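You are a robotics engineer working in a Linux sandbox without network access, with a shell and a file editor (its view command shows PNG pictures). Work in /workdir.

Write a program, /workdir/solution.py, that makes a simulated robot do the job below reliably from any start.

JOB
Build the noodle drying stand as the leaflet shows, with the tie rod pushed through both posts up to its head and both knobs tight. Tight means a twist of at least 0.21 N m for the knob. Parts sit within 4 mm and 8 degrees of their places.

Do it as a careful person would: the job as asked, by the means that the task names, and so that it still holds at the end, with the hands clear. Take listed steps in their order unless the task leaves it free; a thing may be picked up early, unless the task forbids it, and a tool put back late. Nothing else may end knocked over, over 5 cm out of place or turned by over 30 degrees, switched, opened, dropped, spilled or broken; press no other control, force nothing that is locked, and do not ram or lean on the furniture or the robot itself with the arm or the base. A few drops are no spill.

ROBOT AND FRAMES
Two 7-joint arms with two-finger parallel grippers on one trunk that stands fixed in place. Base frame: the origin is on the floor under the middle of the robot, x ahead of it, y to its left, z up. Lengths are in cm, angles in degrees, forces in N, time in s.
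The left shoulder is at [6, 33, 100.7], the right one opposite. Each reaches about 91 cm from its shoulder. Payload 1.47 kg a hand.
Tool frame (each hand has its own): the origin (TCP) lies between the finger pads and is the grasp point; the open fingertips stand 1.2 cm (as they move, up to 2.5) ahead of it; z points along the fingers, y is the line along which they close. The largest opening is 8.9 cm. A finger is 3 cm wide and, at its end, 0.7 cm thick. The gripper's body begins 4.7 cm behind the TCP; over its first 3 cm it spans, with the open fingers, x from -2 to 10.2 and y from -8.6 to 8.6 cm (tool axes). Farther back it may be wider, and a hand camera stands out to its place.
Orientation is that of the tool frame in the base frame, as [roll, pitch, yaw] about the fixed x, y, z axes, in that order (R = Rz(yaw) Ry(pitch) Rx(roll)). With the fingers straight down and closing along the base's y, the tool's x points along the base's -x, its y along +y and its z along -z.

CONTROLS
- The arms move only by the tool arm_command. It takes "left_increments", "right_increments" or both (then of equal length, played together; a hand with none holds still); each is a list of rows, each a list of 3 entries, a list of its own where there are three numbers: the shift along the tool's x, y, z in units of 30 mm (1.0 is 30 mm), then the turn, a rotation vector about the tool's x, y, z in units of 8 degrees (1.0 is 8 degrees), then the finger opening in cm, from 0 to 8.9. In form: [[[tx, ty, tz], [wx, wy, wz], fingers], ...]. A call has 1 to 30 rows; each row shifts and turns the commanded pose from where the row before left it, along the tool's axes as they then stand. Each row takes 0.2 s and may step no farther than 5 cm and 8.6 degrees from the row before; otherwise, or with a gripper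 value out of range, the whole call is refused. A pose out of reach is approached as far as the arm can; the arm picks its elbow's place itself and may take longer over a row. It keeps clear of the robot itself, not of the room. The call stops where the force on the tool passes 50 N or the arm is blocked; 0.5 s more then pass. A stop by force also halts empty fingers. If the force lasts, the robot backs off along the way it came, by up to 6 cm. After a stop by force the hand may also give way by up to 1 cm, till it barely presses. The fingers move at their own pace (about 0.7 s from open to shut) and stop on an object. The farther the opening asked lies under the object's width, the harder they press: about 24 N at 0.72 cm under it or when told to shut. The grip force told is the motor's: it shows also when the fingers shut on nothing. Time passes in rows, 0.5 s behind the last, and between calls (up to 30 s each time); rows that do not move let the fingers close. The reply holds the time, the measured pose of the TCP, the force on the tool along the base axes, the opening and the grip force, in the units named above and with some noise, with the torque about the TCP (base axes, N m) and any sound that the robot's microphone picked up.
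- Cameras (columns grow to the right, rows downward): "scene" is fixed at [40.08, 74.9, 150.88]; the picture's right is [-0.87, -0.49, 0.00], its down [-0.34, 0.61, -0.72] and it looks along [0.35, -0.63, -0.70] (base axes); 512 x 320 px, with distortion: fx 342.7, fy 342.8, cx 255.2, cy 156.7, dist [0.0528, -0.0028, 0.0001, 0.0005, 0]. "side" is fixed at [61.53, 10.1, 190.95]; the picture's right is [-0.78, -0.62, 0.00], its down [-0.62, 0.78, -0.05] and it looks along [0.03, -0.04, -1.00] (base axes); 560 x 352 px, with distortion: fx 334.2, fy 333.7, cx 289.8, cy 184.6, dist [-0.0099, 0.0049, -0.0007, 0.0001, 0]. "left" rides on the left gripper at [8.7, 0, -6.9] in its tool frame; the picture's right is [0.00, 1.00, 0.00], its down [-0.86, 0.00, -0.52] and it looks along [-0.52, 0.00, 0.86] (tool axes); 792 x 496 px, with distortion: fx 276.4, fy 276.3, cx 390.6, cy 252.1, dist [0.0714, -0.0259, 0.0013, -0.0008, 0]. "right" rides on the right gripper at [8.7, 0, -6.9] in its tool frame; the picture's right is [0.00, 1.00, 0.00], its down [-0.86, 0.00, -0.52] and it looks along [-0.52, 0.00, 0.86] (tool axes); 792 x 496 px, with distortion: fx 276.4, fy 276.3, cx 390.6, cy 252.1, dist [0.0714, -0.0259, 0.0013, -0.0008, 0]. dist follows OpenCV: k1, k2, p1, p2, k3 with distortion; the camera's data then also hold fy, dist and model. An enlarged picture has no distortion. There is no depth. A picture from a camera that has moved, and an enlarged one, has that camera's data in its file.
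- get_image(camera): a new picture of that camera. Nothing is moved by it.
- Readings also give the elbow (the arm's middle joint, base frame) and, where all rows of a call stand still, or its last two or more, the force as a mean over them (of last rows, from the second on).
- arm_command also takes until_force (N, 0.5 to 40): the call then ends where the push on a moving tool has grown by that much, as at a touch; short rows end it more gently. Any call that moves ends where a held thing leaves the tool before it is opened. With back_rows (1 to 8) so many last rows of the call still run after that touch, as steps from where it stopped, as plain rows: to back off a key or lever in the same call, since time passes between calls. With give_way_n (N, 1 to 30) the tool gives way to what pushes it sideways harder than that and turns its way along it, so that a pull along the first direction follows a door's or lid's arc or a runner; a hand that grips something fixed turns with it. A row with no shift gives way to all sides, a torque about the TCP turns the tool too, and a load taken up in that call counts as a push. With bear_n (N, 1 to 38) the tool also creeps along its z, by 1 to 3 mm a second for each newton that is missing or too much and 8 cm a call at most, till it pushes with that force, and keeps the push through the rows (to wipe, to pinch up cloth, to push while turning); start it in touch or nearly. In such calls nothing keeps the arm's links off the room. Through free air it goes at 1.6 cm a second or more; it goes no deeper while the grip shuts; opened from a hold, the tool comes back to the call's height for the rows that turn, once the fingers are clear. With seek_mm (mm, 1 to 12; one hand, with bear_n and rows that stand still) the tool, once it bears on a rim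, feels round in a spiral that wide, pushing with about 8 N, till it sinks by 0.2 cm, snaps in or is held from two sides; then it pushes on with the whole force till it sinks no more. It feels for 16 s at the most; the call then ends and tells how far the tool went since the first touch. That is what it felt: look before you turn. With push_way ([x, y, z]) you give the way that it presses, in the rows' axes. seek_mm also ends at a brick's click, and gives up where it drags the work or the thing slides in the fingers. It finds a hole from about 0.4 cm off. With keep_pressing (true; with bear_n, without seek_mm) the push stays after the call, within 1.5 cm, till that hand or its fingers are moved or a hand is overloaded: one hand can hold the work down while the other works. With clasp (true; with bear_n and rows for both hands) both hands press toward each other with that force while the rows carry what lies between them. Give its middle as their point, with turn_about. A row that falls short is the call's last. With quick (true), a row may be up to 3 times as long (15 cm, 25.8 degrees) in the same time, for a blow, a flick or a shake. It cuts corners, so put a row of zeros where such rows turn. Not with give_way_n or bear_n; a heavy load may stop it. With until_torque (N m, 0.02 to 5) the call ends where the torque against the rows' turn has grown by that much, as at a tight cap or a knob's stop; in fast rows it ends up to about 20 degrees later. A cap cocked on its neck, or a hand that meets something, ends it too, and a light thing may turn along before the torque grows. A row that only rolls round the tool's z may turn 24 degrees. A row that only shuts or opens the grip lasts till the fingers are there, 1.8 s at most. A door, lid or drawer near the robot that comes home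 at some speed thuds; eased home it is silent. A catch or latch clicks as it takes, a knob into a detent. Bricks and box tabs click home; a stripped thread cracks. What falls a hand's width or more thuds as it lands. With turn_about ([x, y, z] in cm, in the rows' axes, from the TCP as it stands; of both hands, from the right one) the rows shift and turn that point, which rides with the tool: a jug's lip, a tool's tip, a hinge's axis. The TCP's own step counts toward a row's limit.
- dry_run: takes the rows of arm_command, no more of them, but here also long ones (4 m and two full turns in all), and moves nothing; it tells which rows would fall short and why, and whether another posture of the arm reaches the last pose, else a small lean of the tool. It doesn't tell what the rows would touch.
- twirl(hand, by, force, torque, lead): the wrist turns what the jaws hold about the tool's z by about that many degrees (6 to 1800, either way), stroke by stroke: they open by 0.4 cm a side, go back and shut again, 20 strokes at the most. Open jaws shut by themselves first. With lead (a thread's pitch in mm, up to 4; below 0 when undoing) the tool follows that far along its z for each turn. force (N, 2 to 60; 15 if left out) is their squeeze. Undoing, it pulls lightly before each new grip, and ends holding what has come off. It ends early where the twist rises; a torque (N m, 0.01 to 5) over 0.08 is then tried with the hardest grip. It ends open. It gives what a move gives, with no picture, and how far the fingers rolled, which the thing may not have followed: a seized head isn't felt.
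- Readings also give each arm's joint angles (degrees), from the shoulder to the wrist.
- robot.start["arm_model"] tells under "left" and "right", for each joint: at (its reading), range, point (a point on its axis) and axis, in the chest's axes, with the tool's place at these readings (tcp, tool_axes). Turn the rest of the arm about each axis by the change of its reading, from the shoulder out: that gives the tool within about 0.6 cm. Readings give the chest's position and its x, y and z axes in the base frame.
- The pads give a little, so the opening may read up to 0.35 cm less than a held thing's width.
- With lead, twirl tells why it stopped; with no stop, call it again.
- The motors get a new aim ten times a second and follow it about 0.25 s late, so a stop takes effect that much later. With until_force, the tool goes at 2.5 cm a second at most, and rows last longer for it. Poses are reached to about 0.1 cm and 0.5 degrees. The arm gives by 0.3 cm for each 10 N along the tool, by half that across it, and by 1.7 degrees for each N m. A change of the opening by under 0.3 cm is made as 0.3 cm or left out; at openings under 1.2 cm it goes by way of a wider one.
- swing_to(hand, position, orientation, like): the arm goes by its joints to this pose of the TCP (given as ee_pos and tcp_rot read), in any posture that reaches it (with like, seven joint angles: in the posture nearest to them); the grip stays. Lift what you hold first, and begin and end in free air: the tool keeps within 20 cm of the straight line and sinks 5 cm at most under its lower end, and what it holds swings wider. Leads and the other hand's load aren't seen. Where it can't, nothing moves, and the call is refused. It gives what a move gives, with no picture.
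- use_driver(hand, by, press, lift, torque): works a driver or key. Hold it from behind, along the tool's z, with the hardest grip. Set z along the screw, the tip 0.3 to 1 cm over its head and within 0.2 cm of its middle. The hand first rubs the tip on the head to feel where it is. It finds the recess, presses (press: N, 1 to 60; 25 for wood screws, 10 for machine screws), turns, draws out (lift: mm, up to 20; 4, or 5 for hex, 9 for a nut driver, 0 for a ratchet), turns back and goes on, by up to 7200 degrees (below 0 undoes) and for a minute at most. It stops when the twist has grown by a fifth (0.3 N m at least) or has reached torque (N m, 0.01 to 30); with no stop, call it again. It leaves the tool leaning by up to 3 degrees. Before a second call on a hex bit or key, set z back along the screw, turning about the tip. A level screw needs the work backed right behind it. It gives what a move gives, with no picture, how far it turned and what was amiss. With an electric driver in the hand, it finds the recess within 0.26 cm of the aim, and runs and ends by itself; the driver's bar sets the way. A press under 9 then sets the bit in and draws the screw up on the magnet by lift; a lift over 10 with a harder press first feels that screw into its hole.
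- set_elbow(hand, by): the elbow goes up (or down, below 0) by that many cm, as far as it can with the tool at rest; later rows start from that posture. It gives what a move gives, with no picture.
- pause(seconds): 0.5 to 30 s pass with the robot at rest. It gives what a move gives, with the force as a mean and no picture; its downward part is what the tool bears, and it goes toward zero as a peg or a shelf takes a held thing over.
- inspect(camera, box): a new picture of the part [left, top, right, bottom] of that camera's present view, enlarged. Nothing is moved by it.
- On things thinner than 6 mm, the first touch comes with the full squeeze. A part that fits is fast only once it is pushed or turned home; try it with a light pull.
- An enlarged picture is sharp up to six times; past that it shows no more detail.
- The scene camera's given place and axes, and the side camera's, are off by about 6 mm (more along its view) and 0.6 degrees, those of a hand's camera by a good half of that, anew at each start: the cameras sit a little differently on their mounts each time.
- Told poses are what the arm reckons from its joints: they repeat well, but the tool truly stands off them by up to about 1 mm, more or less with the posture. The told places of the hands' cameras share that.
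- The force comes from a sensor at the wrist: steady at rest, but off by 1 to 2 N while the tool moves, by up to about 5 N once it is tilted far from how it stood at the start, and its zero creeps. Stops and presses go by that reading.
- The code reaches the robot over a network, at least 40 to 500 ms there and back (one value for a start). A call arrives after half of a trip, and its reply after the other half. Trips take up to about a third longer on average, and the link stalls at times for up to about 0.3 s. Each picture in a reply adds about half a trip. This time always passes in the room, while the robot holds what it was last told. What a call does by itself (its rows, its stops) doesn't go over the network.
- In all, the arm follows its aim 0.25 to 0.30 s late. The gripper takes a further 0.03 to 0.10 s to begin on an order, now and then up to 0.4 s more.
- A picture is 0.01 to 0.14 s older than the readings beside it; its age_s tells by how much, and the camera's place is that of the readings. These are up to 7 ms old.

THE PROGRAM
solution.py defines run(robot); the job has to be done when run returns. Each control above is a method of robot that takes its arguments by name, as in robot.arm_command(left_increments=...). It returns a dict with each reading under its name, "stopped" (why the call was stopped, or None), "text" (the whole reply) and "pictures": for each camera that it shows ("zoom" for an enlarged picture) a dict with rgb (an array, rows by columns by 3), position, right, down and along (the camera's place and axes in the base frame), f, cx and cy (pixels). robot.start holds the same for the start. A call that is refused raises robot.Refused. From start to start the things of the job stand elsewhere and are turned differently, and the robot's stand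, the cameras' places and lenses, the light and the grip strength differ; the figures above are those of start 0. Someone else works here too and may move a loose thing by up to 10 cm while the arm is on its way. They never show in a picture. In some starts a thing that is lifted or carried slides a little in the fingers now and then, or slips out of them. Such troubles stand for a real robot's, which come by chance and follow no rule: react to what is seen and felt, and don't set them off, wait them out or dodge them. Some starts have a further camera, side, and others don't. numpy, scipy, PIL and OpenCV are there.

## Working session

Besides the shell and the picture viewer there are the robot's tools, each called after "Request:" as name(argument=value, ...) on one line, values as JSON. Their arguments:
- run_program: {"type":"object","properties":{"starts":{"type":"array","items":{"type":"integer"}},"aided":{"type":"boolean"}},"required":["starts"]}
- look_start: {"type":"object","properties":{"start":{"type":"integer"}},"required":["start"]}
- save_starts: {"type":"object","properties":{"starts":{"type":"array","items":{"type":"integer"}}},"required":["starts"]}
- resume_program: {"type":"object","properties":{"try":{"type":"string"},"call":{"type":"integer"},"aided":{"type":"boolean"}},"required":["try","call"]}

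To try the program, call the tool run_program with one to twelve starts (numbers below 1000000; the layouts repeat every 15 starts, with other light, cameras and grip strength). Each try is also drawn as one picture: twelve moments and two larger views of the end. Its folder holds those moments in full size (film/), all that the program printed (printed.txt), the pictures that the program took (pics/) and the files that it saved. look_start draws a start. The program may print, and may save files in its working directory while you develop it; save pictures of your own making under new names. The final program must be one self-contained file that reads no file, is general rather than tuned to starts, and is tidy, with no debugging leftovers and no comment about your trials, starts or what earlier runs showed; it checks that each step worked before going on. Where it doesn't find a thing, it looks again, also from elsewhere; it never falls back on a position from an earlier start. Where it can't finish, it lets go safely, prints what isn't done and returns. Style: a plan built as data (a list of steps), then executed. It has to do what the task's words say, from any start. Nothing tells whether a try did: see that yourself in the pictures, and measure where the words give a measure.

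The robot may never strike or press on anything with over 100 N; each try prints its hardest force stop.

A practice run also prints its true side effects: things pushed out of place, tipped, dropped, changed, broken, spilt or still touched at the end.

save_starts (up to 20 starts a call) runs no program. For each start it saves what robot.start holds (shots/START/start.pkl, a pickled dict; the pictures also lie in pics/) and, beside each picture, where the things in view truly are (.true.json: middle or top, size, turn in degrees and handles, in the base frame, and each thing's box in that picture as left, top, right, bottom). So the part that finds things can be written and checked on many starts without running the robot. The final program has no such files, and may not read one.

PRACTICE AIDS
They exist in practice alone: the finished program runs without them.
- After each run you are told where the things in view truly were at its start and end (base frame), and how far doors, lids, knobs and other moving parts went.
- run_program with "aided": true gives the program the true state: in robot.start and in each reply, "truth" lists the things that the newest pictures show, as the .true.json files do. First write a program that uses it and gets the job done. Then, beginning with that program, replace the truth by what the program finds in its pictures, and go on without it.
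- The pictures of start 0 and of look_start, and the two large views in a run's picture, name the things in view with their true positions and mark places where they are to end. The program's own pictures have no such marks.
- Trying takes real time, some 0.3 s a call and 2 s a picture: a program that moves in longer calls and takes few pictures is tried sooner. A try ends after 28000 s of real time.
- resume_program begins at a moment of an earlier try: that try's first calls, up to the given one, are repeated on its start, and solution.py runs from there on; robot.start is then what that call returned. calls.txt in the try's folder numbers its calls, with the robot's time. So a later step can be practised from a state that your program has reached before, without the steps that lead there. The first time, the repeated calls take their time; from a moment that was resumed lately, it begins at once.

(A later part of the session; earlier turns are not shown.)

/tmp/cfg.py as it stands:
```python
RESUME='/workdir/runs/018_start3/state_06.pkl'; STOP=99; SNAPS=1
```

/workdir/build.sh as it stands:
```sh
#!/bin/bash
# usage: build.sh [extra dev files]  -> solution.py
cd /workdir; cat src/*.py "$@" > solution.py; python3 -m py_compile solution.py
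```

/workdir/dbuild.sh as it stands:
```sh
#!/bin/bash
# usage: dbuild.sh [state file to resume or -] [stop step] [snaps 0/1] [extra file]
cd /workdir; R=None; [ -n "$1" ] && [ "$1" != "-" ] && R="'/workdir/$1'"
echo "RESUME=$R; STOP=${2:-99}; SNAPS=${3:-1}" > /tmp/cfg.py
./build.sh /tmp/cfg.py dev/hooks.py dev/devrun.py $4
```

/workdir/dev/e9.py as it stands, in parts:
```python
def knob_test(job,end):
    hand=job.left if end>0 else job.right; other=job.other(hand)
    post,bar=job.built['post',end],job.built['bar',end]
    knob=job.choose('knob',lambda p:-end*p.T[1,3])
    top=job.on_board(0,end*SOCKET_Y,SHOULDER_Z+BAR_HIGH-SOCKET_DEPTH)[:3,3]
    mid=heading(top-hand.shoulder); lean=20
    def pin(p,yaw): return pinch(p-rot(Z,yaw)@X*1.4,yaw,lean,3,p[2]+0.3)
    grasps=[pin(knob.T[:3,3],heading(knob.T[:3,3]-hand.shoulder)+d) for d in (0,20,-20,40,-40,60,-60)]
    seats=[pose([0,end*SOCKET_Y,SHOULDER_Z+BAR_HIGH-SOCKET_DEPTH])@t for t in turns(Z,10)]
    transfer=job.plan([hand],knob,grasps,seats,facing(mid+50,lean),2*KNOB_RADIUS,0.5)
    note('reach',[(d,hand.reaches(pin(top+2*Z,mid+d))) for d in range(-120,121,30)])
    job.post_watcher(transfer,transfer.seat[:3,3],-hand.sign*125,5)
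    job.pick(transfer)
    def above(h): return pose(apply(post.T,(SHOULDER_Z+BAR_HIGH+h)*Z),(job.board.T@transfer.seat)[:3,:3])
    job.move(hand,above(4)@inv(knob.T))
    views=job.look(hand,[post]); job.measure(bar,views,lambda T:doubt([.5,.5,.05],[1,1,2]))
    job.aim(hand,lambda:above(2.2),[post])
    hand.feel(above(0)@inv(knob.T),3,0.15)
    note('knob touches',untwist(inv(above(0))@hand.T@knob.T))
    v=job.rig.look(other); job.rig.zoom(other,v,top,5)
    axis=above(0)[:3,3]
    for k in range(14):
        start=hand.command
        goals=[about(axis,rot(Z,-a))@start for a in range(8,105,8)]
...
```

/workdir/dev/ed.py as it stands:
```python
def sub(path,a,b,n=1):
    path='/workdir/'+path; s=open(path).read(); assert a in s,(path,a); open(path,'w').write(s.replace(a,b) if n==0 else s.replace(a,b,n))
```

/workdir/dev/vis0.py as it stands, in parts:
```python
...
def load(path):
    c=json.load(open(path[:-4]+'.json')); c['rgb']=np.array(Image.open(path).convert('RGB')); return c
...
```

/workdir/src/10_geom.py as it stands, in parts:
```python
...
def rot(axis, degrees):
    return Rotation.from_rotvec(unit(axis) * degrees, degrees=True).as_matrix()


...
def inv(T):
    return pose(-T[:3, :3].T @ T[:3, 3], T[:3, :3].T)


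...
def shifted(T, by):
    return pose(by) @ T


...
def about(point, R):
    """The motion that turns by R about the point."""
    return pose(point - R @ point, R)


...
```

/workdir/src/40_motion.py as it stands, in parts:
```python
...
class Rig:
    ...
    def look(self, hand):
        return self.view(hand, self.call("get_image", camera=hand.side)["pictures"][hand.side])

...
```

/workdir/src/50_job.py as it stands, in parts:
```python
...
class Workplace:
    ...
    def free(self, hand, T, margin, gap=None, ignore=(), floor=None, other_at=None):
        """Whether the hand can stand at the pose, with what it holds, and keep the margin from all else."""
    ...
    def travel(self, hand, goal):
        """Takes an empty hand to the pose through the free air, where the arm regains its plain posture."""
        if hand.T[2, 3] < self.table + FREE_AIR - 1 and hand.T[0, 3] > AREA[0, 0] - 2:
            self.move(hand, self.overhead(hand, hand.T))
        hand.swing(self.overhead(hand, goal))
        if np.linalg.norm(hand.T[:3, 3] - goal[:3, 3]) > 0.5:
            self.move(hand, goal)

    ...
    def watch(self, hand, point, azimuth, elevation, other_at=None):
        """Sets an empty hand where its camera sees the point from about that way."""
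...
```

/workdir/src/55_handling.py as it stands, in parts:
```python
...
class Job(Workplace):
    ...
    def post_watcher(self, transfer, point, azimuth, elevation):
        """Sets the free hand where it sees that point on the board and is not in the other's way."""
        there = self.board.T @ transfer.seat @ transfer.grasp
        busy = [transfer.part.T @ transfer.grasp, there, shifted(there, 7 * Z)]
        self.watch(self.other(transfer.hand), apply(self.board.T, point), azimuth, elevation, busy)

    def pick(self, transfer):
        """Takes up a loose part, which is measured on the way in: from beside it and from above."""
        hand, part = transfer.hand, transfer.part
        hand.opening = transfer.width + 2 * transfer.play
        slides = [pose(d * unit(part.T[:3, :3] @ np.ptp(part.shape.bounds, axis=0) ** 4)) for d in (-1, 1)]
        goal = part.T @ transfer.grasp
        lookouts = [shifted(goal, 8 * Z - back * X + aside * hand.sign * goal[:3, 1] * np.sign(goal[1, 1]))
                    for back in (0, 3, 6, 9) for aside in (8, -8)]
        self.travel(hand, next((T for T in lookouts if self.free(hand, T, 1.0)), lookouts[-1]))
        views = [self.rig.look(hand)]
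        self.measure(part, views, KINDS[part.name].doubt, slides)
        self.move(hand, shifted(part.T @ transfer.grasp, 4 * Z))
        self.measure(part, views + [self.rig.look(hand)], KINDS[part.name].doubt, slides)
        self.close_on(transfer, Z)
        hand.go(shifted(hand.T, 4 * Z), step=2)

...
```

```bash
cd /workdir && grep -v '^  #' runs/021_start3/log.txt | cut -c1-200 | sed -n 18,60p; python3 - <<'E'
import sys; sys.path.insert(0,'dev')
from ed import sub
sub('src/55_handling.py','''        lookouts = [shifted(goal, 8 * Z - back * X + aside * hand.sign * goal[:3, 1] * np.sign(goal[1, 1]))
                    for back in (0, 3, 6, 9) for aside in (8, -8)]
        self.travel(hand, next((T for T in lookouts if self.free(hand, T, 1.0)), lookouts[-1]))
''','''        outward = hand.sign * goal[:3, 1] * np.sign(goal[1, 1])
        lookouts = [shifted(goal, up * Z - back * X + aside * outward)
                    for up in (8, 5) for back in (0, 3, 6, 9) for aside in (8, -8)]
        self.travel(hand, next((T for T in lookouts if self.free(hand, T, 1.0)), shifted(goal, 4 * Z)))
''')
sub('dev/e9.py',"for d in (0,20,-20,40,-40,60,-60)]","for d in (-40,-60,-20,0,20,40,60)]")
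E
./dbuild.sh runs/021_start3/state_08.pkl 99 1 dev/e9.py
```

```text
* lowered to 0.04 [ 0.07 -0.01  0.04  0.25  0.09  0.06]
* bar seated [ 0.14 -0.77  0.01  0.25  0.09  0.06]
* board 0.94 402 [ 0.03 -0.01  0.   -0.   -0.    0.02]
* measure post 0.76 117 [ 0.05  0.04 -0.05 -0.15 -0.05  0.68] | est-true [0.04 0.04 0.08] post yaw -87.0 tilt 0
* post on board [ 0.05 13.02 -1.97 -0.15 -0.05  0.68]
* measure bar 0.79 626 [ 0.01 -0.   -0.12 -0.04 -0.11 -0.03] | est-true [0.03 0.   0.02] notched bar yaw -87.0 tilt 0
* bar lies [ 0.02  0.03 -0.07  0.14 -0.02  0.06]
===== 7 right bar from call 202
* measure bar 0.85 311 [-0.06 -0.05 -0.06 -0.    0.   -0.04] | est-true [-0.08  0.04  0.09] notched bar yaw -91.0 tilt 0
* measure bar 0.81 632 [ 0.03 -0.02  0.03 -0.   -0.    0.05] | est-true [-0.06  0.02  0.12] notched bar yaw -91.0 tilt 0
* board 0.99 204 [-0.02 -0.02 -0.03  0.   -0.    0.09]
* measure post 0.80 176 [-0.03 -0.02  0.   -2.76 -0.03 -0.05] | est-true [0.01 0.02 0.08] post yaw -88.0 tilt 3
* post on board [ -0.03 -13.    -1.92  -2.76  -0.03  -0.05]
* measure bar 0.75 502 [ 0.08 -0.08 -0.06 -0.37  0.13 -0.19] | est-true [ 0.06 -0.05  0.04] notched bar yaw -88.0 tilt 0
* board 0.99 164 [ 0.    0.02  0.02  0.   -0.   -0.03]
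* measure post 0.77 157 [-0.02 -0.03 -0.   -2.7  -0.02 -0.16] | est-true [0.01 0.03 0.1 ] post yaw -88.0 tilt 3
* post on board [ -0.02 -13.01  -1.92  -2.7   -0.02  -0.16]
* measure bar 0.75 502 [-0.03  0.06 -0.04  0.22 -0.04  0.23] | est-true [ 0.06 -0.02  0.07] notched bar yaw -87.0 tilt 0
* aim error [-0.02  0.01 -0.08  0.34 -0.11  0.26]
* lowered to 0.02 [ 0.06 -0.08  0.02 -0.22  0.09  0.1 ]
* bar seated [ 0.03  0.79 -0.01 -0.22  0.09  0.1 ]
* board 0.97 215 [ 0.    0.01  0.01  0.   -0.   -0.02]
* measure post 0.88 122 [-0.02 -0.02 -0.    0.11  0.   -0.02] | est-true [ 0.04 -0.    0.12] post yaw -87.0 tilt 0
* post on board [ -0.02 -13.    -1.92   0.11   0.    -0.02]
* measure bar 0.81 636 [-0.08 -0.09 -0.05  0.6   0.05 -0.25] | est-true [-0.05  0.07  0.02] notched bar yaw -87.0 tilt 0
* bar lies [-0.01 -0.06 -0.07  0.45  0.04  0.02]
===== 8 knob test from call 230
* reach [(-120, np.False_), (-90, np.False_), (-60, np.True_), (-30, np.True_), (0, np.True_), (30, np.True_), (60, np.True_), (90, np.False_), (120, np.False_)]
Traceback (most recent call last):
  File "solution.py", line 1276, in run
    try: step(job,*arguments)
         ~~~~^^^^^^^^^^^^^^^^
  File "solution.py", line 1294, in knob_test
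    job.pick(transfer)
    ~~~~~~~~^^^^^^^^^^
  File "solution.py", line 917, in pick
    self.travel(hand, next((T for T in lookouts if self.free(hand, T, 1.0)), lookouts[-1]))
    ~~~~~~~~~~~^^^^^^^^^^^^^^^^^^^^^^^^^^^^^^^^^^^^^^^^^^^^^^^^^^^^^^^^^^^^^^^^^^^^^^^^^^^^
  File "solution.py", line 763, in travel
    self.move(hand, goal)
    ~~~~~~~~~^^^^^^^^^^^^
  File "solution.py", line 747, in move
    raise Trouble(f"the {hand.side} hand has no clear way to {goal[:3, 3].round(1)}")
```

Request:
resume_program(try="021_start3", call=230, aided=true)

```text
start 3: the program ran to its end; ended at 417 s after 3 calls; force stops 0; side effects: none; picture: runs/022_start3/film.png
truly, at the start (base frame, cm): base board middle [70.7, 0.8, 75.7], turned -88.0 degrees; post middle [70.9, -19.6, 75.1], turned -83.0 degrees; notched bar middle [72.2, -31.3, 75.0], turned -89.0 degrees; post middle [68.3, -26.2, 75.1], turned -85.0 degrees; notched bar middle [74.6, -39.1, 75.0], turned -91.0 degrees; tie rod middle [72.2, -45.6, 75.8], turned -99.0 degrees; drying rod middle [76.0, 44.5, 75.8], turned -107.0 degrees; drying rod middle [74.8, 40.5, 75.8], turned -107.0 degrees; drying rod middle [73.6, 36.5, 75.8], turned -107.0 degrees; drying rod middle [72.4, 32.4, 75.8], turned -107.0 degrees; drying rod middle [71.2, 28.4, 75.8], turned -107.0 degrees; drying rod middle [69.9, 24.3, 75.8], turned -107.0 degrees; flour pan middle [88.0, 3.7, 75.1], turned -87.0 degrees; knob middle [58.6, 10.7, 75.1], turned -98.0 degrees; knob middle [56.5, -1.0, 75.1], turned -82.0 degrees
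truly, at the end (base frame, cm): base board middle [70.7, 0.8, 75.7], turned -88.0 degrees; post middle [70.1, 13.5, 86.1], turned -87.0 degrees; notched bar middle [70.1, 13.4, 94.9], turned -87.0 degrees; post middle [71.2, -12.2, 86.1], turned -87.0 degrees; notched bar middle [71.3, -12.3, 94.9], turned -87.0 degrees; tie rod middle [70.7, 0.2, 84.3], turned 3.0 degrees; drying rod middle [76.0, 44.5, 75.8], turned -107.0 degrees; drying rod middle [74.8, 40.5, 75.8], turned -107.0 degrees; drying rod middle [73.6, 36.5, 75.8], turned -107.0 degrees; drying rod middle [72.4, 32.4, 75.8], turned -107.0 degrees; drying rod middle [71.2, 28.4, 75.8], turned -107.0 degrees; drying rod middle [69.9, 24.3, 75.8], turned -107.0 degrees; flour pan middle [70.6, 0.6, 78.0], turned -88.0 degrees; knob middle [58.6, 10.7, 75.1], turned -98.0 degrees; knob middle [56.5, -1.0, 75.1], turned -82.0 degrees; rod holder middle [73.0, 34.4, 74.9], turned -107.0 degrees
step 8 knob test from call 230
ine 1277, in run
    try: step(job,*arguments)
         ~~~~^^^^^^^^^^^^^^^^
  File "solution.py", line 1295, in knob_test
    job.pick(transfer)
    ~~~~~~~~^^^^^^^^^^
  File "solution.py", line 918, in pick
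    self.travel(hand, next((T for T in lookouts if self.free(hand, T, 1.0)), shifted(goal, 4 * Z)))
    ~~~~~~~~~~~^^^^^^^^^^^^^^^^^^^^^^^^^^^^^^^^^^^^^^^^^^^^^^^^^^^^^^^^^^^^^^^^^^^^^^^^^^^^^^^^^^^^
  File "solution.py", line 763, in travel
    self.move(hand, goal)
    ~~~~~~~~~^^^^^^^^^^^^
  File "solution.py", line 747, in move
    raise Trouble(f"the {hand.side} hand has no clear way to {goal[:3, 3].round(1)}")
<run_path>.Trouble: the left hand has no clear way to [57.8 11.1 81.3]
```

```bash
cd /workdir && cat runs/022_start3/log.txt | cut -c1-220 | head -12; python3 - <<'E'
import pickle,json,glob
import numpy as np
for s in range(15):
    d=pickle.load(open(f'shots/{s}/start.pkl','rb'))
    th={}
    for f in glob.glob(f'shots/{s}/pics/*.true.json'):
        for t in json.load(open(f))['things']: th[(t['name'],tuple(t['centre']))]=t
    print(s,d['chest position'],[(k[1][:2]) for k in sorted(th) if k[0] in('base board','knob')],len(th), sorted({k[0] for k in th}) if s==0 else '')
print(d.keys())
E
```

```text
===== 8 knob test from call 230
* reach [(-120, np.False_), (-90, np.False_), (-60, np.True_), (-30, np.True_), (0, np.True_), (30, np.True_), (60, np.True_), (90, np.False_), (120, np.False_)]
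  #231 413s swing r [ 49.24  -0.77 108.08] f [ 0.4 -0.5 -0.2] tq [ 0.   -0.02  0.12] gap 3.43 q [ 143   43 -105  148 -174   55 -143]   
  #232 415s arm_c r [49.26 -0.84 91.66] f [-0.1 -0.4  0. ] tq [-0.02  0.03  0.06] gap 3.43 q [ 114   52  -63  148 -152   78 -142] 5  
  #233 417s swing l [ 57.77  11.22 108.16] f [-0.9 -0.2  0.5] tq [ 0.05 -0.12  0.03] gap 0.0 q [ 19   1   4 104   0  56   0]   
Traceback (most recent call last):
  File "solution.py", line 1277, in run
    try: step(job,*arguments)
         ~~~~^^^^^^^^^^^^^^^^
  File "solution.py", line 1295, in knob_test
    job.pick(transfer)
    ~~~~~~~~^^^^^^^^^^
0 [-0.02, 0.0, 100.71] [(70.9, 2.5), (56.8, -1.3), (59.0, 15.1)] 15 ['base board', 'drying rod', 'flour pan', 'knob', 'notched bar', 'post', 'tie rod']
1 [0.01, 0.0, 100.71] [(70.9, -0.9), (58.2, 6.5), (58.9, -2.9)] 16 
2 [0.01, -0.01, 100.71] [(70.9, -1.1), (57.7, 2.9), (58.6, -6.1)] 15 
3 [0.01, -0.02, 100.7] [(70.7, 0.8), (56.5, -1.0), (58.6, 10.7)] 15 
4 [-0.02, 0.01, 100.69] [(70.7, 1.3), (56.8, 2.8), (57.0, 8.7)] 15 
5 [-0.0, -0.0, 100.7] [(70.6, 2.5), (56.1, 0.9), (56.9, 10.1)] 15 
6 [0.01, 0.01, 100.71] [(70.6, 1.8), (56.6, -7.2), (57.5, 5.1)] 15 
7 [0.0, -0.02, 100.7] [(70.4, 2.3), (55.5, -2.9), (58.0, 7.1)] 15 
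8 [-0.0, 0.0, 100.7] [(69.1, 0.5), (56.3, -4.8), (57.0, 1.7)] 15 
9 [-0.0, 0.01, 100.7] [(70.9, 0.6), (55.8, -3.1), (58.1, 12.1)] 15 
10 [0.01, -0.01, 100.7] [(71.5, -1.8), (58.8, 8.9), (59.0, 1.1)] 15 
11 [0.01, -0.0, 100.68] [(69.5, 2.0), (56.1, -5.8), (57.6, 5.1)] 16 
12 [0.01, 0.01, 100.7] [(69.5, 2.4), (56.4, 8.2), (57.4, -8.4)] 15 
13 [-0.01, -0.0, 100.67] [(69.2, 2.4), (56.4, 6.9), (57.1, -10.0)] 15 
14 [-0.0, 0.01, 100.69] [(70.6, 2.3), (56.3, -8.7), (58.8, 3.1)] 15 
dict_keys(['stopped', 'text', 't', 'left_ee_pos', 'left_tcp_rot', 'left_ft_force', 'left_wrist_torque', 'left_finger_gap', 'left_gripper_force', 'left_joint angles', 'left_elbow', 'right_ee_pos', 'right_tcp_rot', 'right_ft_force', 'right_wrist_torque', 'right_finger_gap', 'right_gripper_force', 'right_joint angles', 'right_elbow', 'chest position', 'chest axes', 'pictures', 'arm_model'])
```

```bash
cd /workdir && python3 - <<'E'
import sys; sys.path.insert(0,'dev')
from ed import sub
sub('dev/e9.py','''    job.post_watcher(transfer,transfer.seat[:3,3],-hand.sign*125,5)
    job.pick(transfer)
''','''    job.pick(transfer)
''')
sub('dev/e9.py','''    views=job.look(hand,[post]); job.measure''','''    there=above(0)@inv(knob.T)
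    job.watch(other,top,-hand.sign*125,5,[hand.T]+[about(top,rot(Z,-a))@there for a in (0,35,70,105)])
    views=job.look(hand,[post]); job.measure''')
E
./dbuild.sh runs/021_start3/state_08.pkl 99 1 dev/e9.py
```

```text
(no output)
```

Request:
resume_program(try="021_start3", call=230, aided=true)

```text
start 3: the program ran to its end; ended at 572 s after 87 calls; force stops 0; side effects: dr knob1 is still touched; picture: runs/023_start3/film.png
truly, at the start (base frame, cm): base board middle [70.7, 0.8, 75.7], turned -88.0 degrees; post middle [70.9, -19.6, 75.1], turned -83.0 degrees; notched bar middle [72.2, -31.3, 75.0], turned -89.0 degrees; post middle [68.3, -26.2, 75.1], turned -85.0 degrees; notched bar middle [74.6, -39.1, 75.0], turned -91.0 degrees; tie rod middle [72.2, -45.6, 75.8], turned -99.0 degrees; drying rod middle [76.0, 44.5, 75.8], turned -107.0 degrees; drying rod middle [74.8, 40.5, 75.8], turned -107.0 degrees; drying rod middle [73.6, 36.5, 75.8], turned -107.0 degrees; drying rod middle [72.4, 32.4, 75.8], turned -107.0 degrees; drying rod middle [71.2, 28.4, 75.8], turned -107.0 degrees; drying rod middle [69.9, 24.3, 75.8], turned -107.0 degrees; flour pan middle [88.0, 3.7, 75.1], turned -87.0 degrees; knob middle [58.6, 10.7, 75.1], turned -98.0 degrees; knob middle [56.5, -1.0, 75.1], turned -82.0 degrees
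truly, at the end (base frame, cm): base board middle [70.7, 0.8, 75.7], turned -88.0 degrees; post middle [70.1, 13.4, 89.8], turned -87.0 degrees; notched bar middle [70.1, 13.3, 98.6], turned -83.0 degrees; post middle [71.3, -12.3, 87.1], turned -88.0 degrees; notched bar middle [71.4, -12.4, 95.9], turned -88.0 degrees; tie rod middle [70.7, 0.0, 86.7], turned 1.0 degrees; drying rod middle [76.0, 44.5, 75.8], turned -107.0 degrees; drying rod middle [74.8, 40.5, 75.8], turned -107.0 degrees; drying rod middle [73.6, 36.5, 75.8], turned -107.0 degrees; drying rod middle [72.4, 32.4, 75.8], turned -107.0 degrees; drying rod middle [71.2, 28.4, 75.8], turned -107.0 degrees; drying rod middle [69.9, 24.3, 75.8], turned -107.0 degrees; flour pan middle [70.6, 0.6, 78.0], turned -88.0 degrees; knob middle [70.1, 13.3, 100.9], turned -62.0 degrees; knob middle [56.5, -1.0, 75.1], turned -82.0 degrees; rod holder middle [73.0, 34.4, 74.9], turned -107.0 degrees
step 8 knob test from call 230
end at call 317
```

```bash
cd /workdir && cat runs/023_start3/log.txt | cut -c1-420 | sed -e 's/ q \[[^]]*\]//' | head -130; ls runs/023_start3/pics
```

```text
===== 8 knob test from call 230
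* reach [(-120, np.False_), (-90, np.False_), (-60, np.True_), (-30, np.True_), (0, np.True_), (30, np.True_), (60, np.True_), (90, np.False_), (120, np.False_)]
  #231 409s swing l [ 54.71   3.88 108.13] f [-0.6  0.   0.7] tq [ 0.02 -0.07  0.01] gap 0.0   
  #232 412s arm_c l [54.74  3.65 85.3 ] f [-1.1  0.   0.7] tq [ 0.02 -0.13  0.03] gap 4.0 6  
* measure knob 0.86 121 [ 0.01 -0.05 -0.    0.   -0.   -0.  ] | est-true [-0.04  0.05  0.12] knob yaw -98.0 tilt 0
  #234 415s arm_c l [57.77 11.   81.22] f [-0.3 -0.1  0.5] tq [ 0.03 -0.04  0.02] gap 4.0 8  
* measure knob 0.74 198 [-0.05  0.03 -0.11  0.   -0.   -0.  ] | est-true [-0.01  0.09  0.01] knob yaw -98.0 tilt 0
  #236 416s arm_c l [57.78 11.04 79.63] f [-0.9  0.   0.4] tq [ 0.01 -0.12  0.01] gap 4.0 1  
  #237 418s arm_c l [57.81 11.03 77.1 ] f [-0.9  0.1  0.8] tq [ 0.02 -0.08  0.02] gap 4.0 5 {'until_force': 5} 
  #238 419s arm_c l [57.81 11.04 77.1 ] f [-0.9  0.3  0.4] tq [-0.02 -0.12  0.01] gap 2.87 1  
  #239 420s arm_c l [57.81 11.03 81.11] f [-0.9 -0.1  0.3] tq [ 0.03 -0.12  0.02] gap 2.87 2  
  #240 426s arm_c l [ 69.52  13.45 103.03] f [-0.3  0.6  0.8] tq [-0.1   0.   -0.03] gap 2.87 18  
  #241 431s swing r [ 58.98   6.08 108.09] f [ 0.2 -0.2 -0.1] tq [-0.01  0.01  0.06] gap 3.43   
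  #242 434s arm_c r [59.05  5.96 90.61] f [ 0.2 -0.4  0. ] tq [-0.03  0.03  0.07] gap 3.43 10  
* board 0.92 250 [ 0.02 -0.01 -0.01 -0.   -0.   -0.01]
* measure post 0.89 228 [-0.01  0.02 -0.    1.07 -0.09  0.3 ] | est-true [-0.    0.07  0.11] post yaw -87.0 tilt 1
* post on board [-0.01 13.   -1.92  1.07 -0.09  0.3 ]
* measure bar 0.80 505 [-0.03 -0.37  0.09  0.49 -0.07  0.01] | est-true [0.02 0.02 0.1 ] notched bar yaw -87.0 tilt 1
  #245 436s arm_c l [ 69.46  12.83 101.25] f [-0.5  0.6  1.1] tq [-0.1  -0.03 -0.04] gap 2.87 1  
* board 0.91 240 [ 0.01  0.    0.02 -0.   -0.    0.01]
* measure post 0.89 237 [-0.01  0.01  0.    1.07 -0.03  0.32] | est-true [0.02 0.06 0.13] post yaw -87.0 tilt 1
* post on board [-0.01 12.99 -1.92  1.07 -0.03  0.32]
* measure knob 0.82 146 [ 0.08  0.07  0.09  0.74 -0.19 -0.01] | est-true [ 0.02 -0.01  0.05] knob yaw -45.0 tilt 0
* aim error [ 0.11  0.04  0.07  0.77 -0.1  -0.05]
  #248 441s arm_c l [69.34 12.99 99.59] f [-0.5  0.9  1.5] tq [-0.08 -0.07 -0.04] gap 2.92 16 {'until_force': 3} ["stopped in row 16 (left hand): the force on the tool changed by as much as was asked; the commanded pose now lies on the row's line, as far along as the tool got"]
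* knob touches [-0.06  0.04  0.6   0.4   0.05 -0.05]
  #251 445s arm_c l [69.96 14.19 99.58] f [-0.3  0.5  2. ] tq [ 0.3  -0.13  0.04] gap 2.92 13 {'bear_n': 3, 'push_way': [-0.33545156975025503, -0.004932578749913777, 0.9420445392968244], 'until_torque': 0.3} 
* stroke 0 [   0.09   -0.      0.59   -0.37   -0.64 -104.38] None
* [([70.1, 13.6, 86.1], -88.0, 1), ([70.1, 13.4, 94.9], -88.0, 1), ([70.1, 13.4, 97.6], -150.0, 1)]
  #254 447s arm_c l [69.9  14.21 99.46] f [-0.8 -0.9  0.2] tq [ 0.14 -0.12  0.05] gap 4.05 1  
  #255 450s arm_c l [69.39 12.97 99.56] f [-0.7  0.4  1.1] tq [-0.08 -0.06 -0.03] gap 4.05 13  
  #256 451s arm_c l [69.39 12.97 99.56] f [-0.7  0.4  1.2] tq [-0.09 -0.05 -0.04] gap 2.99 1  
  #257 454s arm_c l [69.86 14.19 99.52] f [-0.8 -0.5  2.4] tq [ 0.03 -0.02  0.02] gap 2.99 13 {'bear_n': 3, 'push_way': [-0.3338068592337709, -0.013161330493789938, 0.9425496061789634], 'until_torque': 0.3} 
* stroke 1 [   0.01   -0.06    0.53   -0.37   -0.64 -104.38] None
  #258 456s arm_c l [69.87 14.19 99.41] f [-0.7 -0.7  0.1] tq [ 0.1  -0.09  0.04] gap 4.0 1  
  #259 459s arm_c l [69.37 12.94 99.48] f [-0.1  0.8  1.3] tq [-0.12  0.04 -0.03] gap 4.0 13  
  #260 460s arm_c l [69.38 12.92 99.53] f [-0.5  0.6  1.2] tq [-0.11 -0.02 -0.04] gap 2.92 1  
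  #261 463s arm_c l [69.92 14.2  99.5 ] f [-1.2 -0.6  2.4] tq [0.11 0.07 0.04] gap 2.92 13 {'bear_n': 3, 'push_way': [-0.33380685923377085, -0.01480636901187267, 0.9425251997507387], 'until_torque': 0.3} 
* stroke 2 [   0.04   -0.02    0.51   -0.61   -0.59 -104.05] None
  #262 464s arm_c l [69.88 14.18 99.33] f [-0.8 -0.7 -0.3] tq [ 0.09 -0.11  0.04] gap 4.05 1  
  #263 468s arm_c l [69.41 12.94 99.35] f [-0.4  0.9  1.6] tq [-0.14  0.01 -0.05] gap 4.05 13  
  #264 470s arm_c l [69.41 12.95 99.34] f [-0.4  0.9  1.6] tq [-0.13  0.02 -0.04] gap 2.99 1  
  #265 473s arm_c l [69.92 14.18 99.31] f [-1.  -0.6  3. ] tq [0.16 0.04 0.04] gap 2.99 13 {'bear_n': 3, 'push_way': [-0.34202014332566866, -0.016399897544071715, 0.9395495010482591], 'until_torque': 0.3} 
* stroke 3 [   0.06   -0.04    0.33   -0.54   -0.81 -104.15] None
* [([70.1, 13.6, 86.1], -89.0, 1), ([70.1, 13.4, 94.9], -89.0, 1), ([70.1, 13.4, 97.5], -102.0, 1)]
  #268 475s arm_c l [69.92 14.17 99.17] f [-0.8 -0.7  0.2] tq [ 0.14 -0.12  0.04] gap 4.0 1  
  #269 478s arm_c l [69.37 13.15 99.28] f [-0.6  0.6  1.4] tq [-0.11 -0.02 -0.05] gap 4.0 13  
  #270 479s arm_c l [69.36 13.1  99.25] f [-0.5  0.7  1.4] tq [-0.12 -0.02 -0.04] gap 2.96 1  
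  #271 482s arm_c l [69.92 14.17 99.22] f [-1.  -0.1  2. ] tq [ 0.11 -0.09  0.06] gap 2.92 13 {'bear_n': 3, 'push_way': [-0.34037955021305005, -0.019691908767187197, 0.9400819062857587], 'until_torque': 0.3} 
* stroke 4 [   0.07   -0.07    0.24   -0.7    -1.09 -104.52] None
  #272 484s arm_c l [69.89 14.16 99.08] f [-0.8 -0.7  0.3] tq [ 0.13 -0.11  0.04] gap 4.05 1  
  #273 487s arm_c l [69.43 13.07 99.19] f [-0.5  0.2  1.5] tq [-0.05 -0.02 -0.03] gap 4.05 13  
  #274 488s arm_c l [69.43 13.1  99.14] f [-0.7  0.4  1.4] tq [-0.07 -0.05 -0.04] gap 2.99 1  
  #275 492s arm_c l [70.   14.19 99.1 ] f [-1.1 -0.5  3.1] tq [ 0.1  -0.01  0.05] gap 2.99 13 {'bear_n': 3, 'push_way': [-0.34529819899853464, -0.021291904263073966, 0.9382514634047849], 'until_torque': 0.3} 
* stroke 5 [   0.14   -0.01    0.12   -0.5    -1.39 -104.28] None
  #276 493s arm_c l [69.98 14.19 98.98] f [-0.6 -0.5  0.2] tq [ 0.1  -0.08  0.04] gap 3.96 1  
  #277 496s arm_c l [69.45 13.1  99.01] f [-0.5  0.8  1.5] tq [-0.13 -0.01 -0.05] gap 3.96 13  
  #278 497s arm_c l [69.41 13.   98.99] f [-0.4  0.8  0.8] tq [-0.11 -0.01 -0.04] gap 2.96 1  
  #279 500s arm_c l [69.98 14.19 98.96] f [-1.4 -0.7  3. ] tq [0.06 0.01 0.07] gap 2.92 13 {'bear_n': 3, 'push_way': [-0.35020738125946743, -0.01798171040048717, 0.936499571917926], 'until_torque': 0.3} 
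* stroke 6 [   0.12   -0.04   -0.01   -0.84   -1.73 -103.92] None
* [([70.1, 13.6, 86.1], -89.0, 1), ([70.1, 13.4, 94.9], -89.0, 1), ([70.2, 13.4, 97.4], -56.0, 1)]
  #282 502s arm_c l [70.03 14.19 98.87] f [-0.9 -0.7  0.4] tq [ 0.14 -0.11  0.05] gap 4.05 1  
  #283 506s arm_c l [69.47 13.01 98.95] f [-0.5  0.7  1.3] tq [-0.11 -0.01 -0.04] gap 4.05 13  
  #284 507s arm_c l [69.47 13.02 98.98] f [-0.7  0.7  1.4] tq [-0.12 -0.03 -0.04] gap 2.99 1  
  #285 510s arm_c l [69.92 14.23 98.94] f [-1.  -0.3  2.6] tq [ 0.12 -0.07  0.06] gap 2.99 13 {'bear_n': 3, 'push_way': [-0.34857204732181524, -0.022899840546539013, 0.9370022012401151], 'until_torque': 0.3} 
* stroke 7 [   0.06   -0.03   -0.03   -0.33   -1.59 -104.15] None
  #286 511s arm_c l [69.92 14.21 98.84] f [-0.7 -0.5  0.1] tq [ 0.1  -0.11  0.05] gap 3.96 1  
  #287 515s arm_c l [69.41 13.17 98.9 ] f [-0.3  1.5  1.3] tq [-0.21  0.01 -0.08] gap 3.96 13  
  #288 516s arm_c l [69.39 13.12 98.86] f [-0.4  0.8  1.4] tq [-0.11  0.   -0.04] gap 2.96 1  
  #289 519s arm_c l [69.95 14.22 98.84] f [-1.  -0.1  3.7] tq [ 0.09 -0.05  0.07] gap 2.96 13 {'bear_n': 3, 'push_way': [-0.3469356515732559, -0.026187395995066476, 0.9375232658224747], 'until_torque': 0.3} 
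* stroke 8 [   0.07   -0.03   -0.14   -0.91   -1.51 -104.32] None
  #290 520s arm_c l [70.   14.21 98.71] f [-0.9 -0.5  0.1] tq [ 0.09 -0.13  0.06] gap 4.05 1  
  #291 524s arm_c l [69.36 13.13 98.77] f [-0.3  0.8  1.2] tq [-0.11  0.01 -0.05] gap 4.05 13  
  #292 525s arm_c l [69.33 13.09 98.82] f [-0.7  0.9  3.1] tq [-0.1  -0.05 -0.05] gap 2.99 1  
  #293 528s arm_c l [69.93 14.22 98.8 ] f [-1.1 -0.5  0.9] tq [ 0.13 -0.12  0.07] gap 2.99 13 {'bear_n': 3, 'push_way': [-0.3518416484047019, -0.0261363161806554, 0.935694580204656], 'until_torque': 0.3} 
* stroke 9 [   0.07   -0.03   -0.17   -0.56   -1.53 -103.72] None
* [([70.1, 13.6, 86.1], -89.0, 1), ([70.1, 13.4, 94.9], -87.0, 1), ([70.1, 13.4, 97.3], -8.0, 1)]
  #296 530s arm_c l [69.92 14.2  98.79] f [-1.  -0.8  0. ] tq [ 0.13 -0.15  0.07] gap 3.96 1  
  #297 533s arm_c l [69.39 13.05 98.88] f [-0.6  1.2  1.2] tq [-0.17 -0.05 -0.07] gap 3.96 13  
  #298 534s arm_c l [69.36 13.03 98.81] f [-0.6  0.7  1.2] tq [-0.13 -0.02 -0.04] gap 2.99 1  
  #299 537s arm_c l [69.88 14.14 98.79] f [-0.7 -0.3  3.5] tq [ 0.15 -0.07  0.06] gap 2.96 13 {'bear_n': 3, 'push_way': [-0.3502073812594674, -0.02615342247060823, 0.9363069948496915], 'until_torque': 0.3} 
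* stroke 10 [   0.06   -0.14   -0.18   -0.88   -1.62 -104.32] None
  #300 539s arm_c l [69.99 14.09 98.66] f [-0.8 -0.5  0.3] tq [ 0.11 -0.12  0.05] gap 3.96 1  
  #301 542s arm_c l [69.43 13.04 98.76] f [-0.6  0.8  1.3] tq [-0.13 -0.04 -0.06] gap 3.96 13  
  #302 543s arm_c l [69.4  13.01 98.84] f [-0.7  1.2  2.8] tq [-0.09 -0.07 -0.05] gap 2.96 1  
  #303 546s arm_c l [69.91 14.18 98.82] f [-0.7 -0.4  2.8] tq [ 0.15 -0.14  0.08] gap 2.96 13 {'bear_n': 3, 'push_way': [-0.3485720473218153, -0.02780563627684471, 0.9368694543089329], 'until_torque': 0.3} 
* stroke 11 [   0.08   -0.09   -0.15   -0.68   -1.93 -104.18] None
  #304 548s arm_c l [69.88 14.18 98.65] f [-0.8 -0.5  0.1] tq [ 0.09 -0.11  0.05] gap 3.96 1  
  #305 551s arm_c l [69.32 12.99 98.73] f [-0.6  0.7  1.5] tq [-0.09 -0.02 -0.04] gap 3.96 13  
  #306 552s arm_c l [69.32 13.02 98.85] f [-0.6  0.9  3.5] tq [-0.04 -0.03 -0.04] gap 2.99 1  
  #307 555s arm_c l [69.95 14.28 98.84] f [-1.3  0.   3. ] tq [ 0.1  -0.04  0.05] gap 2.99 13 {'bear_n': 3, 'push_way': [-0.3485720473218152, -0.029440738760198946, 0.93681949740979], 'until_torque': 0.3} 
* stroke 12 [   0.03    0.01   -0.14   -1.22   -1.6  -103.82] None
* [([70.1, 13.6, 86.1], -89.0, 1), ([70.1, 13.4, 94.9], -85.0, 1), ([70.1, 13.4, 97.2], 41.0, 1)]
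  #310 557s arm_c l [69.93 14.3  98.69] f [-0.7 -0.4  0.1] tq [ 0.08 -0.11  0.04] gap 3.96 1  
  #311 560s arm_c l [69.31 13.07 98.83] f [-0.6  0.9  1.3] tq [-0.14 -0.04 -0.06] gap 3.96 13  
  #312 562s arm_c l [69.3  13.06 98.82] f [-0.7  0.9  1.3] tq [-0.11 -0.05 -0.05] gap 2.96 1  
  #313 565s arm_c l [69.94 14.28 98.81] f [-1.4 -0.3  2.6] tq [ 0.06 -0.07  0.04] gap 2.96 13 {'bear_n': 3, 'push_way': [-0.3502073812594674, -0.024519219479377935, 0.9363512150830521], 'until_torque': 0.3} 
* stroke 13 [   0.03    0.01   -0.16   -0.85   -1.73 -104.02] None
  #314 566s arm_c l [69.95 14.28 98.66] f [-1.1 -0.5  0.1] tq [ 0.09 -0.16  0.06] gap 4.05 1  
  #315 569s arm_c l [69.32 13.03 98.67] f [-0.7  0.5  1.3] tq [-0.07 -0.04 -0.04] gap 4.05 13  
  #316 570s arm_c l [69.33 13.05 98.87] f [-0.9  1.   3.5] tq [-0.08 -0.01 -0.05] gap 2.99 1  
  #317 572s arm_c l [ 69.3   12.88 102.58] f [-0.6 -2.  -3.3] tq [-0.21  0.   -0.1 ] gap 2.99 2  
276_left.json
276_left.png
278_left.json
278_left.png
287_left.json
287_left.png
288_right.json
288_right.png
290_left.json
290_left.png
291_right.json
291_right.png
293_right.json
293_right.png
294_zoom.json
294_zoom.png
296_right.json
296_right.png
297_zoom.json
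297_zoom.png
311_right.json
311_right.png
312_zoom.json
312_zoom.png
327_right.json
327_right.png
328_zoom.json
328_zoom.png
342_right.json
342_right.png
343_zoom.json
343_zoom.png
356_right.json
356_right.png
357_zoom.json
357_zoom.png
```

```bash
cd /workdir/runs/023_start3/pics && python3 -c "
from PIL import Image
fs=['294_zoom','297_zoom','328_zoom','357_zoom','290_left','291_right']
im=Image.new('RGB',(1584,1488))
for i,f in enumerate(fs): im.paste(Image.open(f+'.png').resize((792,496)),(i%2*792,i//2*496))
im.save('/tmp/a.jpg',quality=88)"
```

```text
(no output)
```

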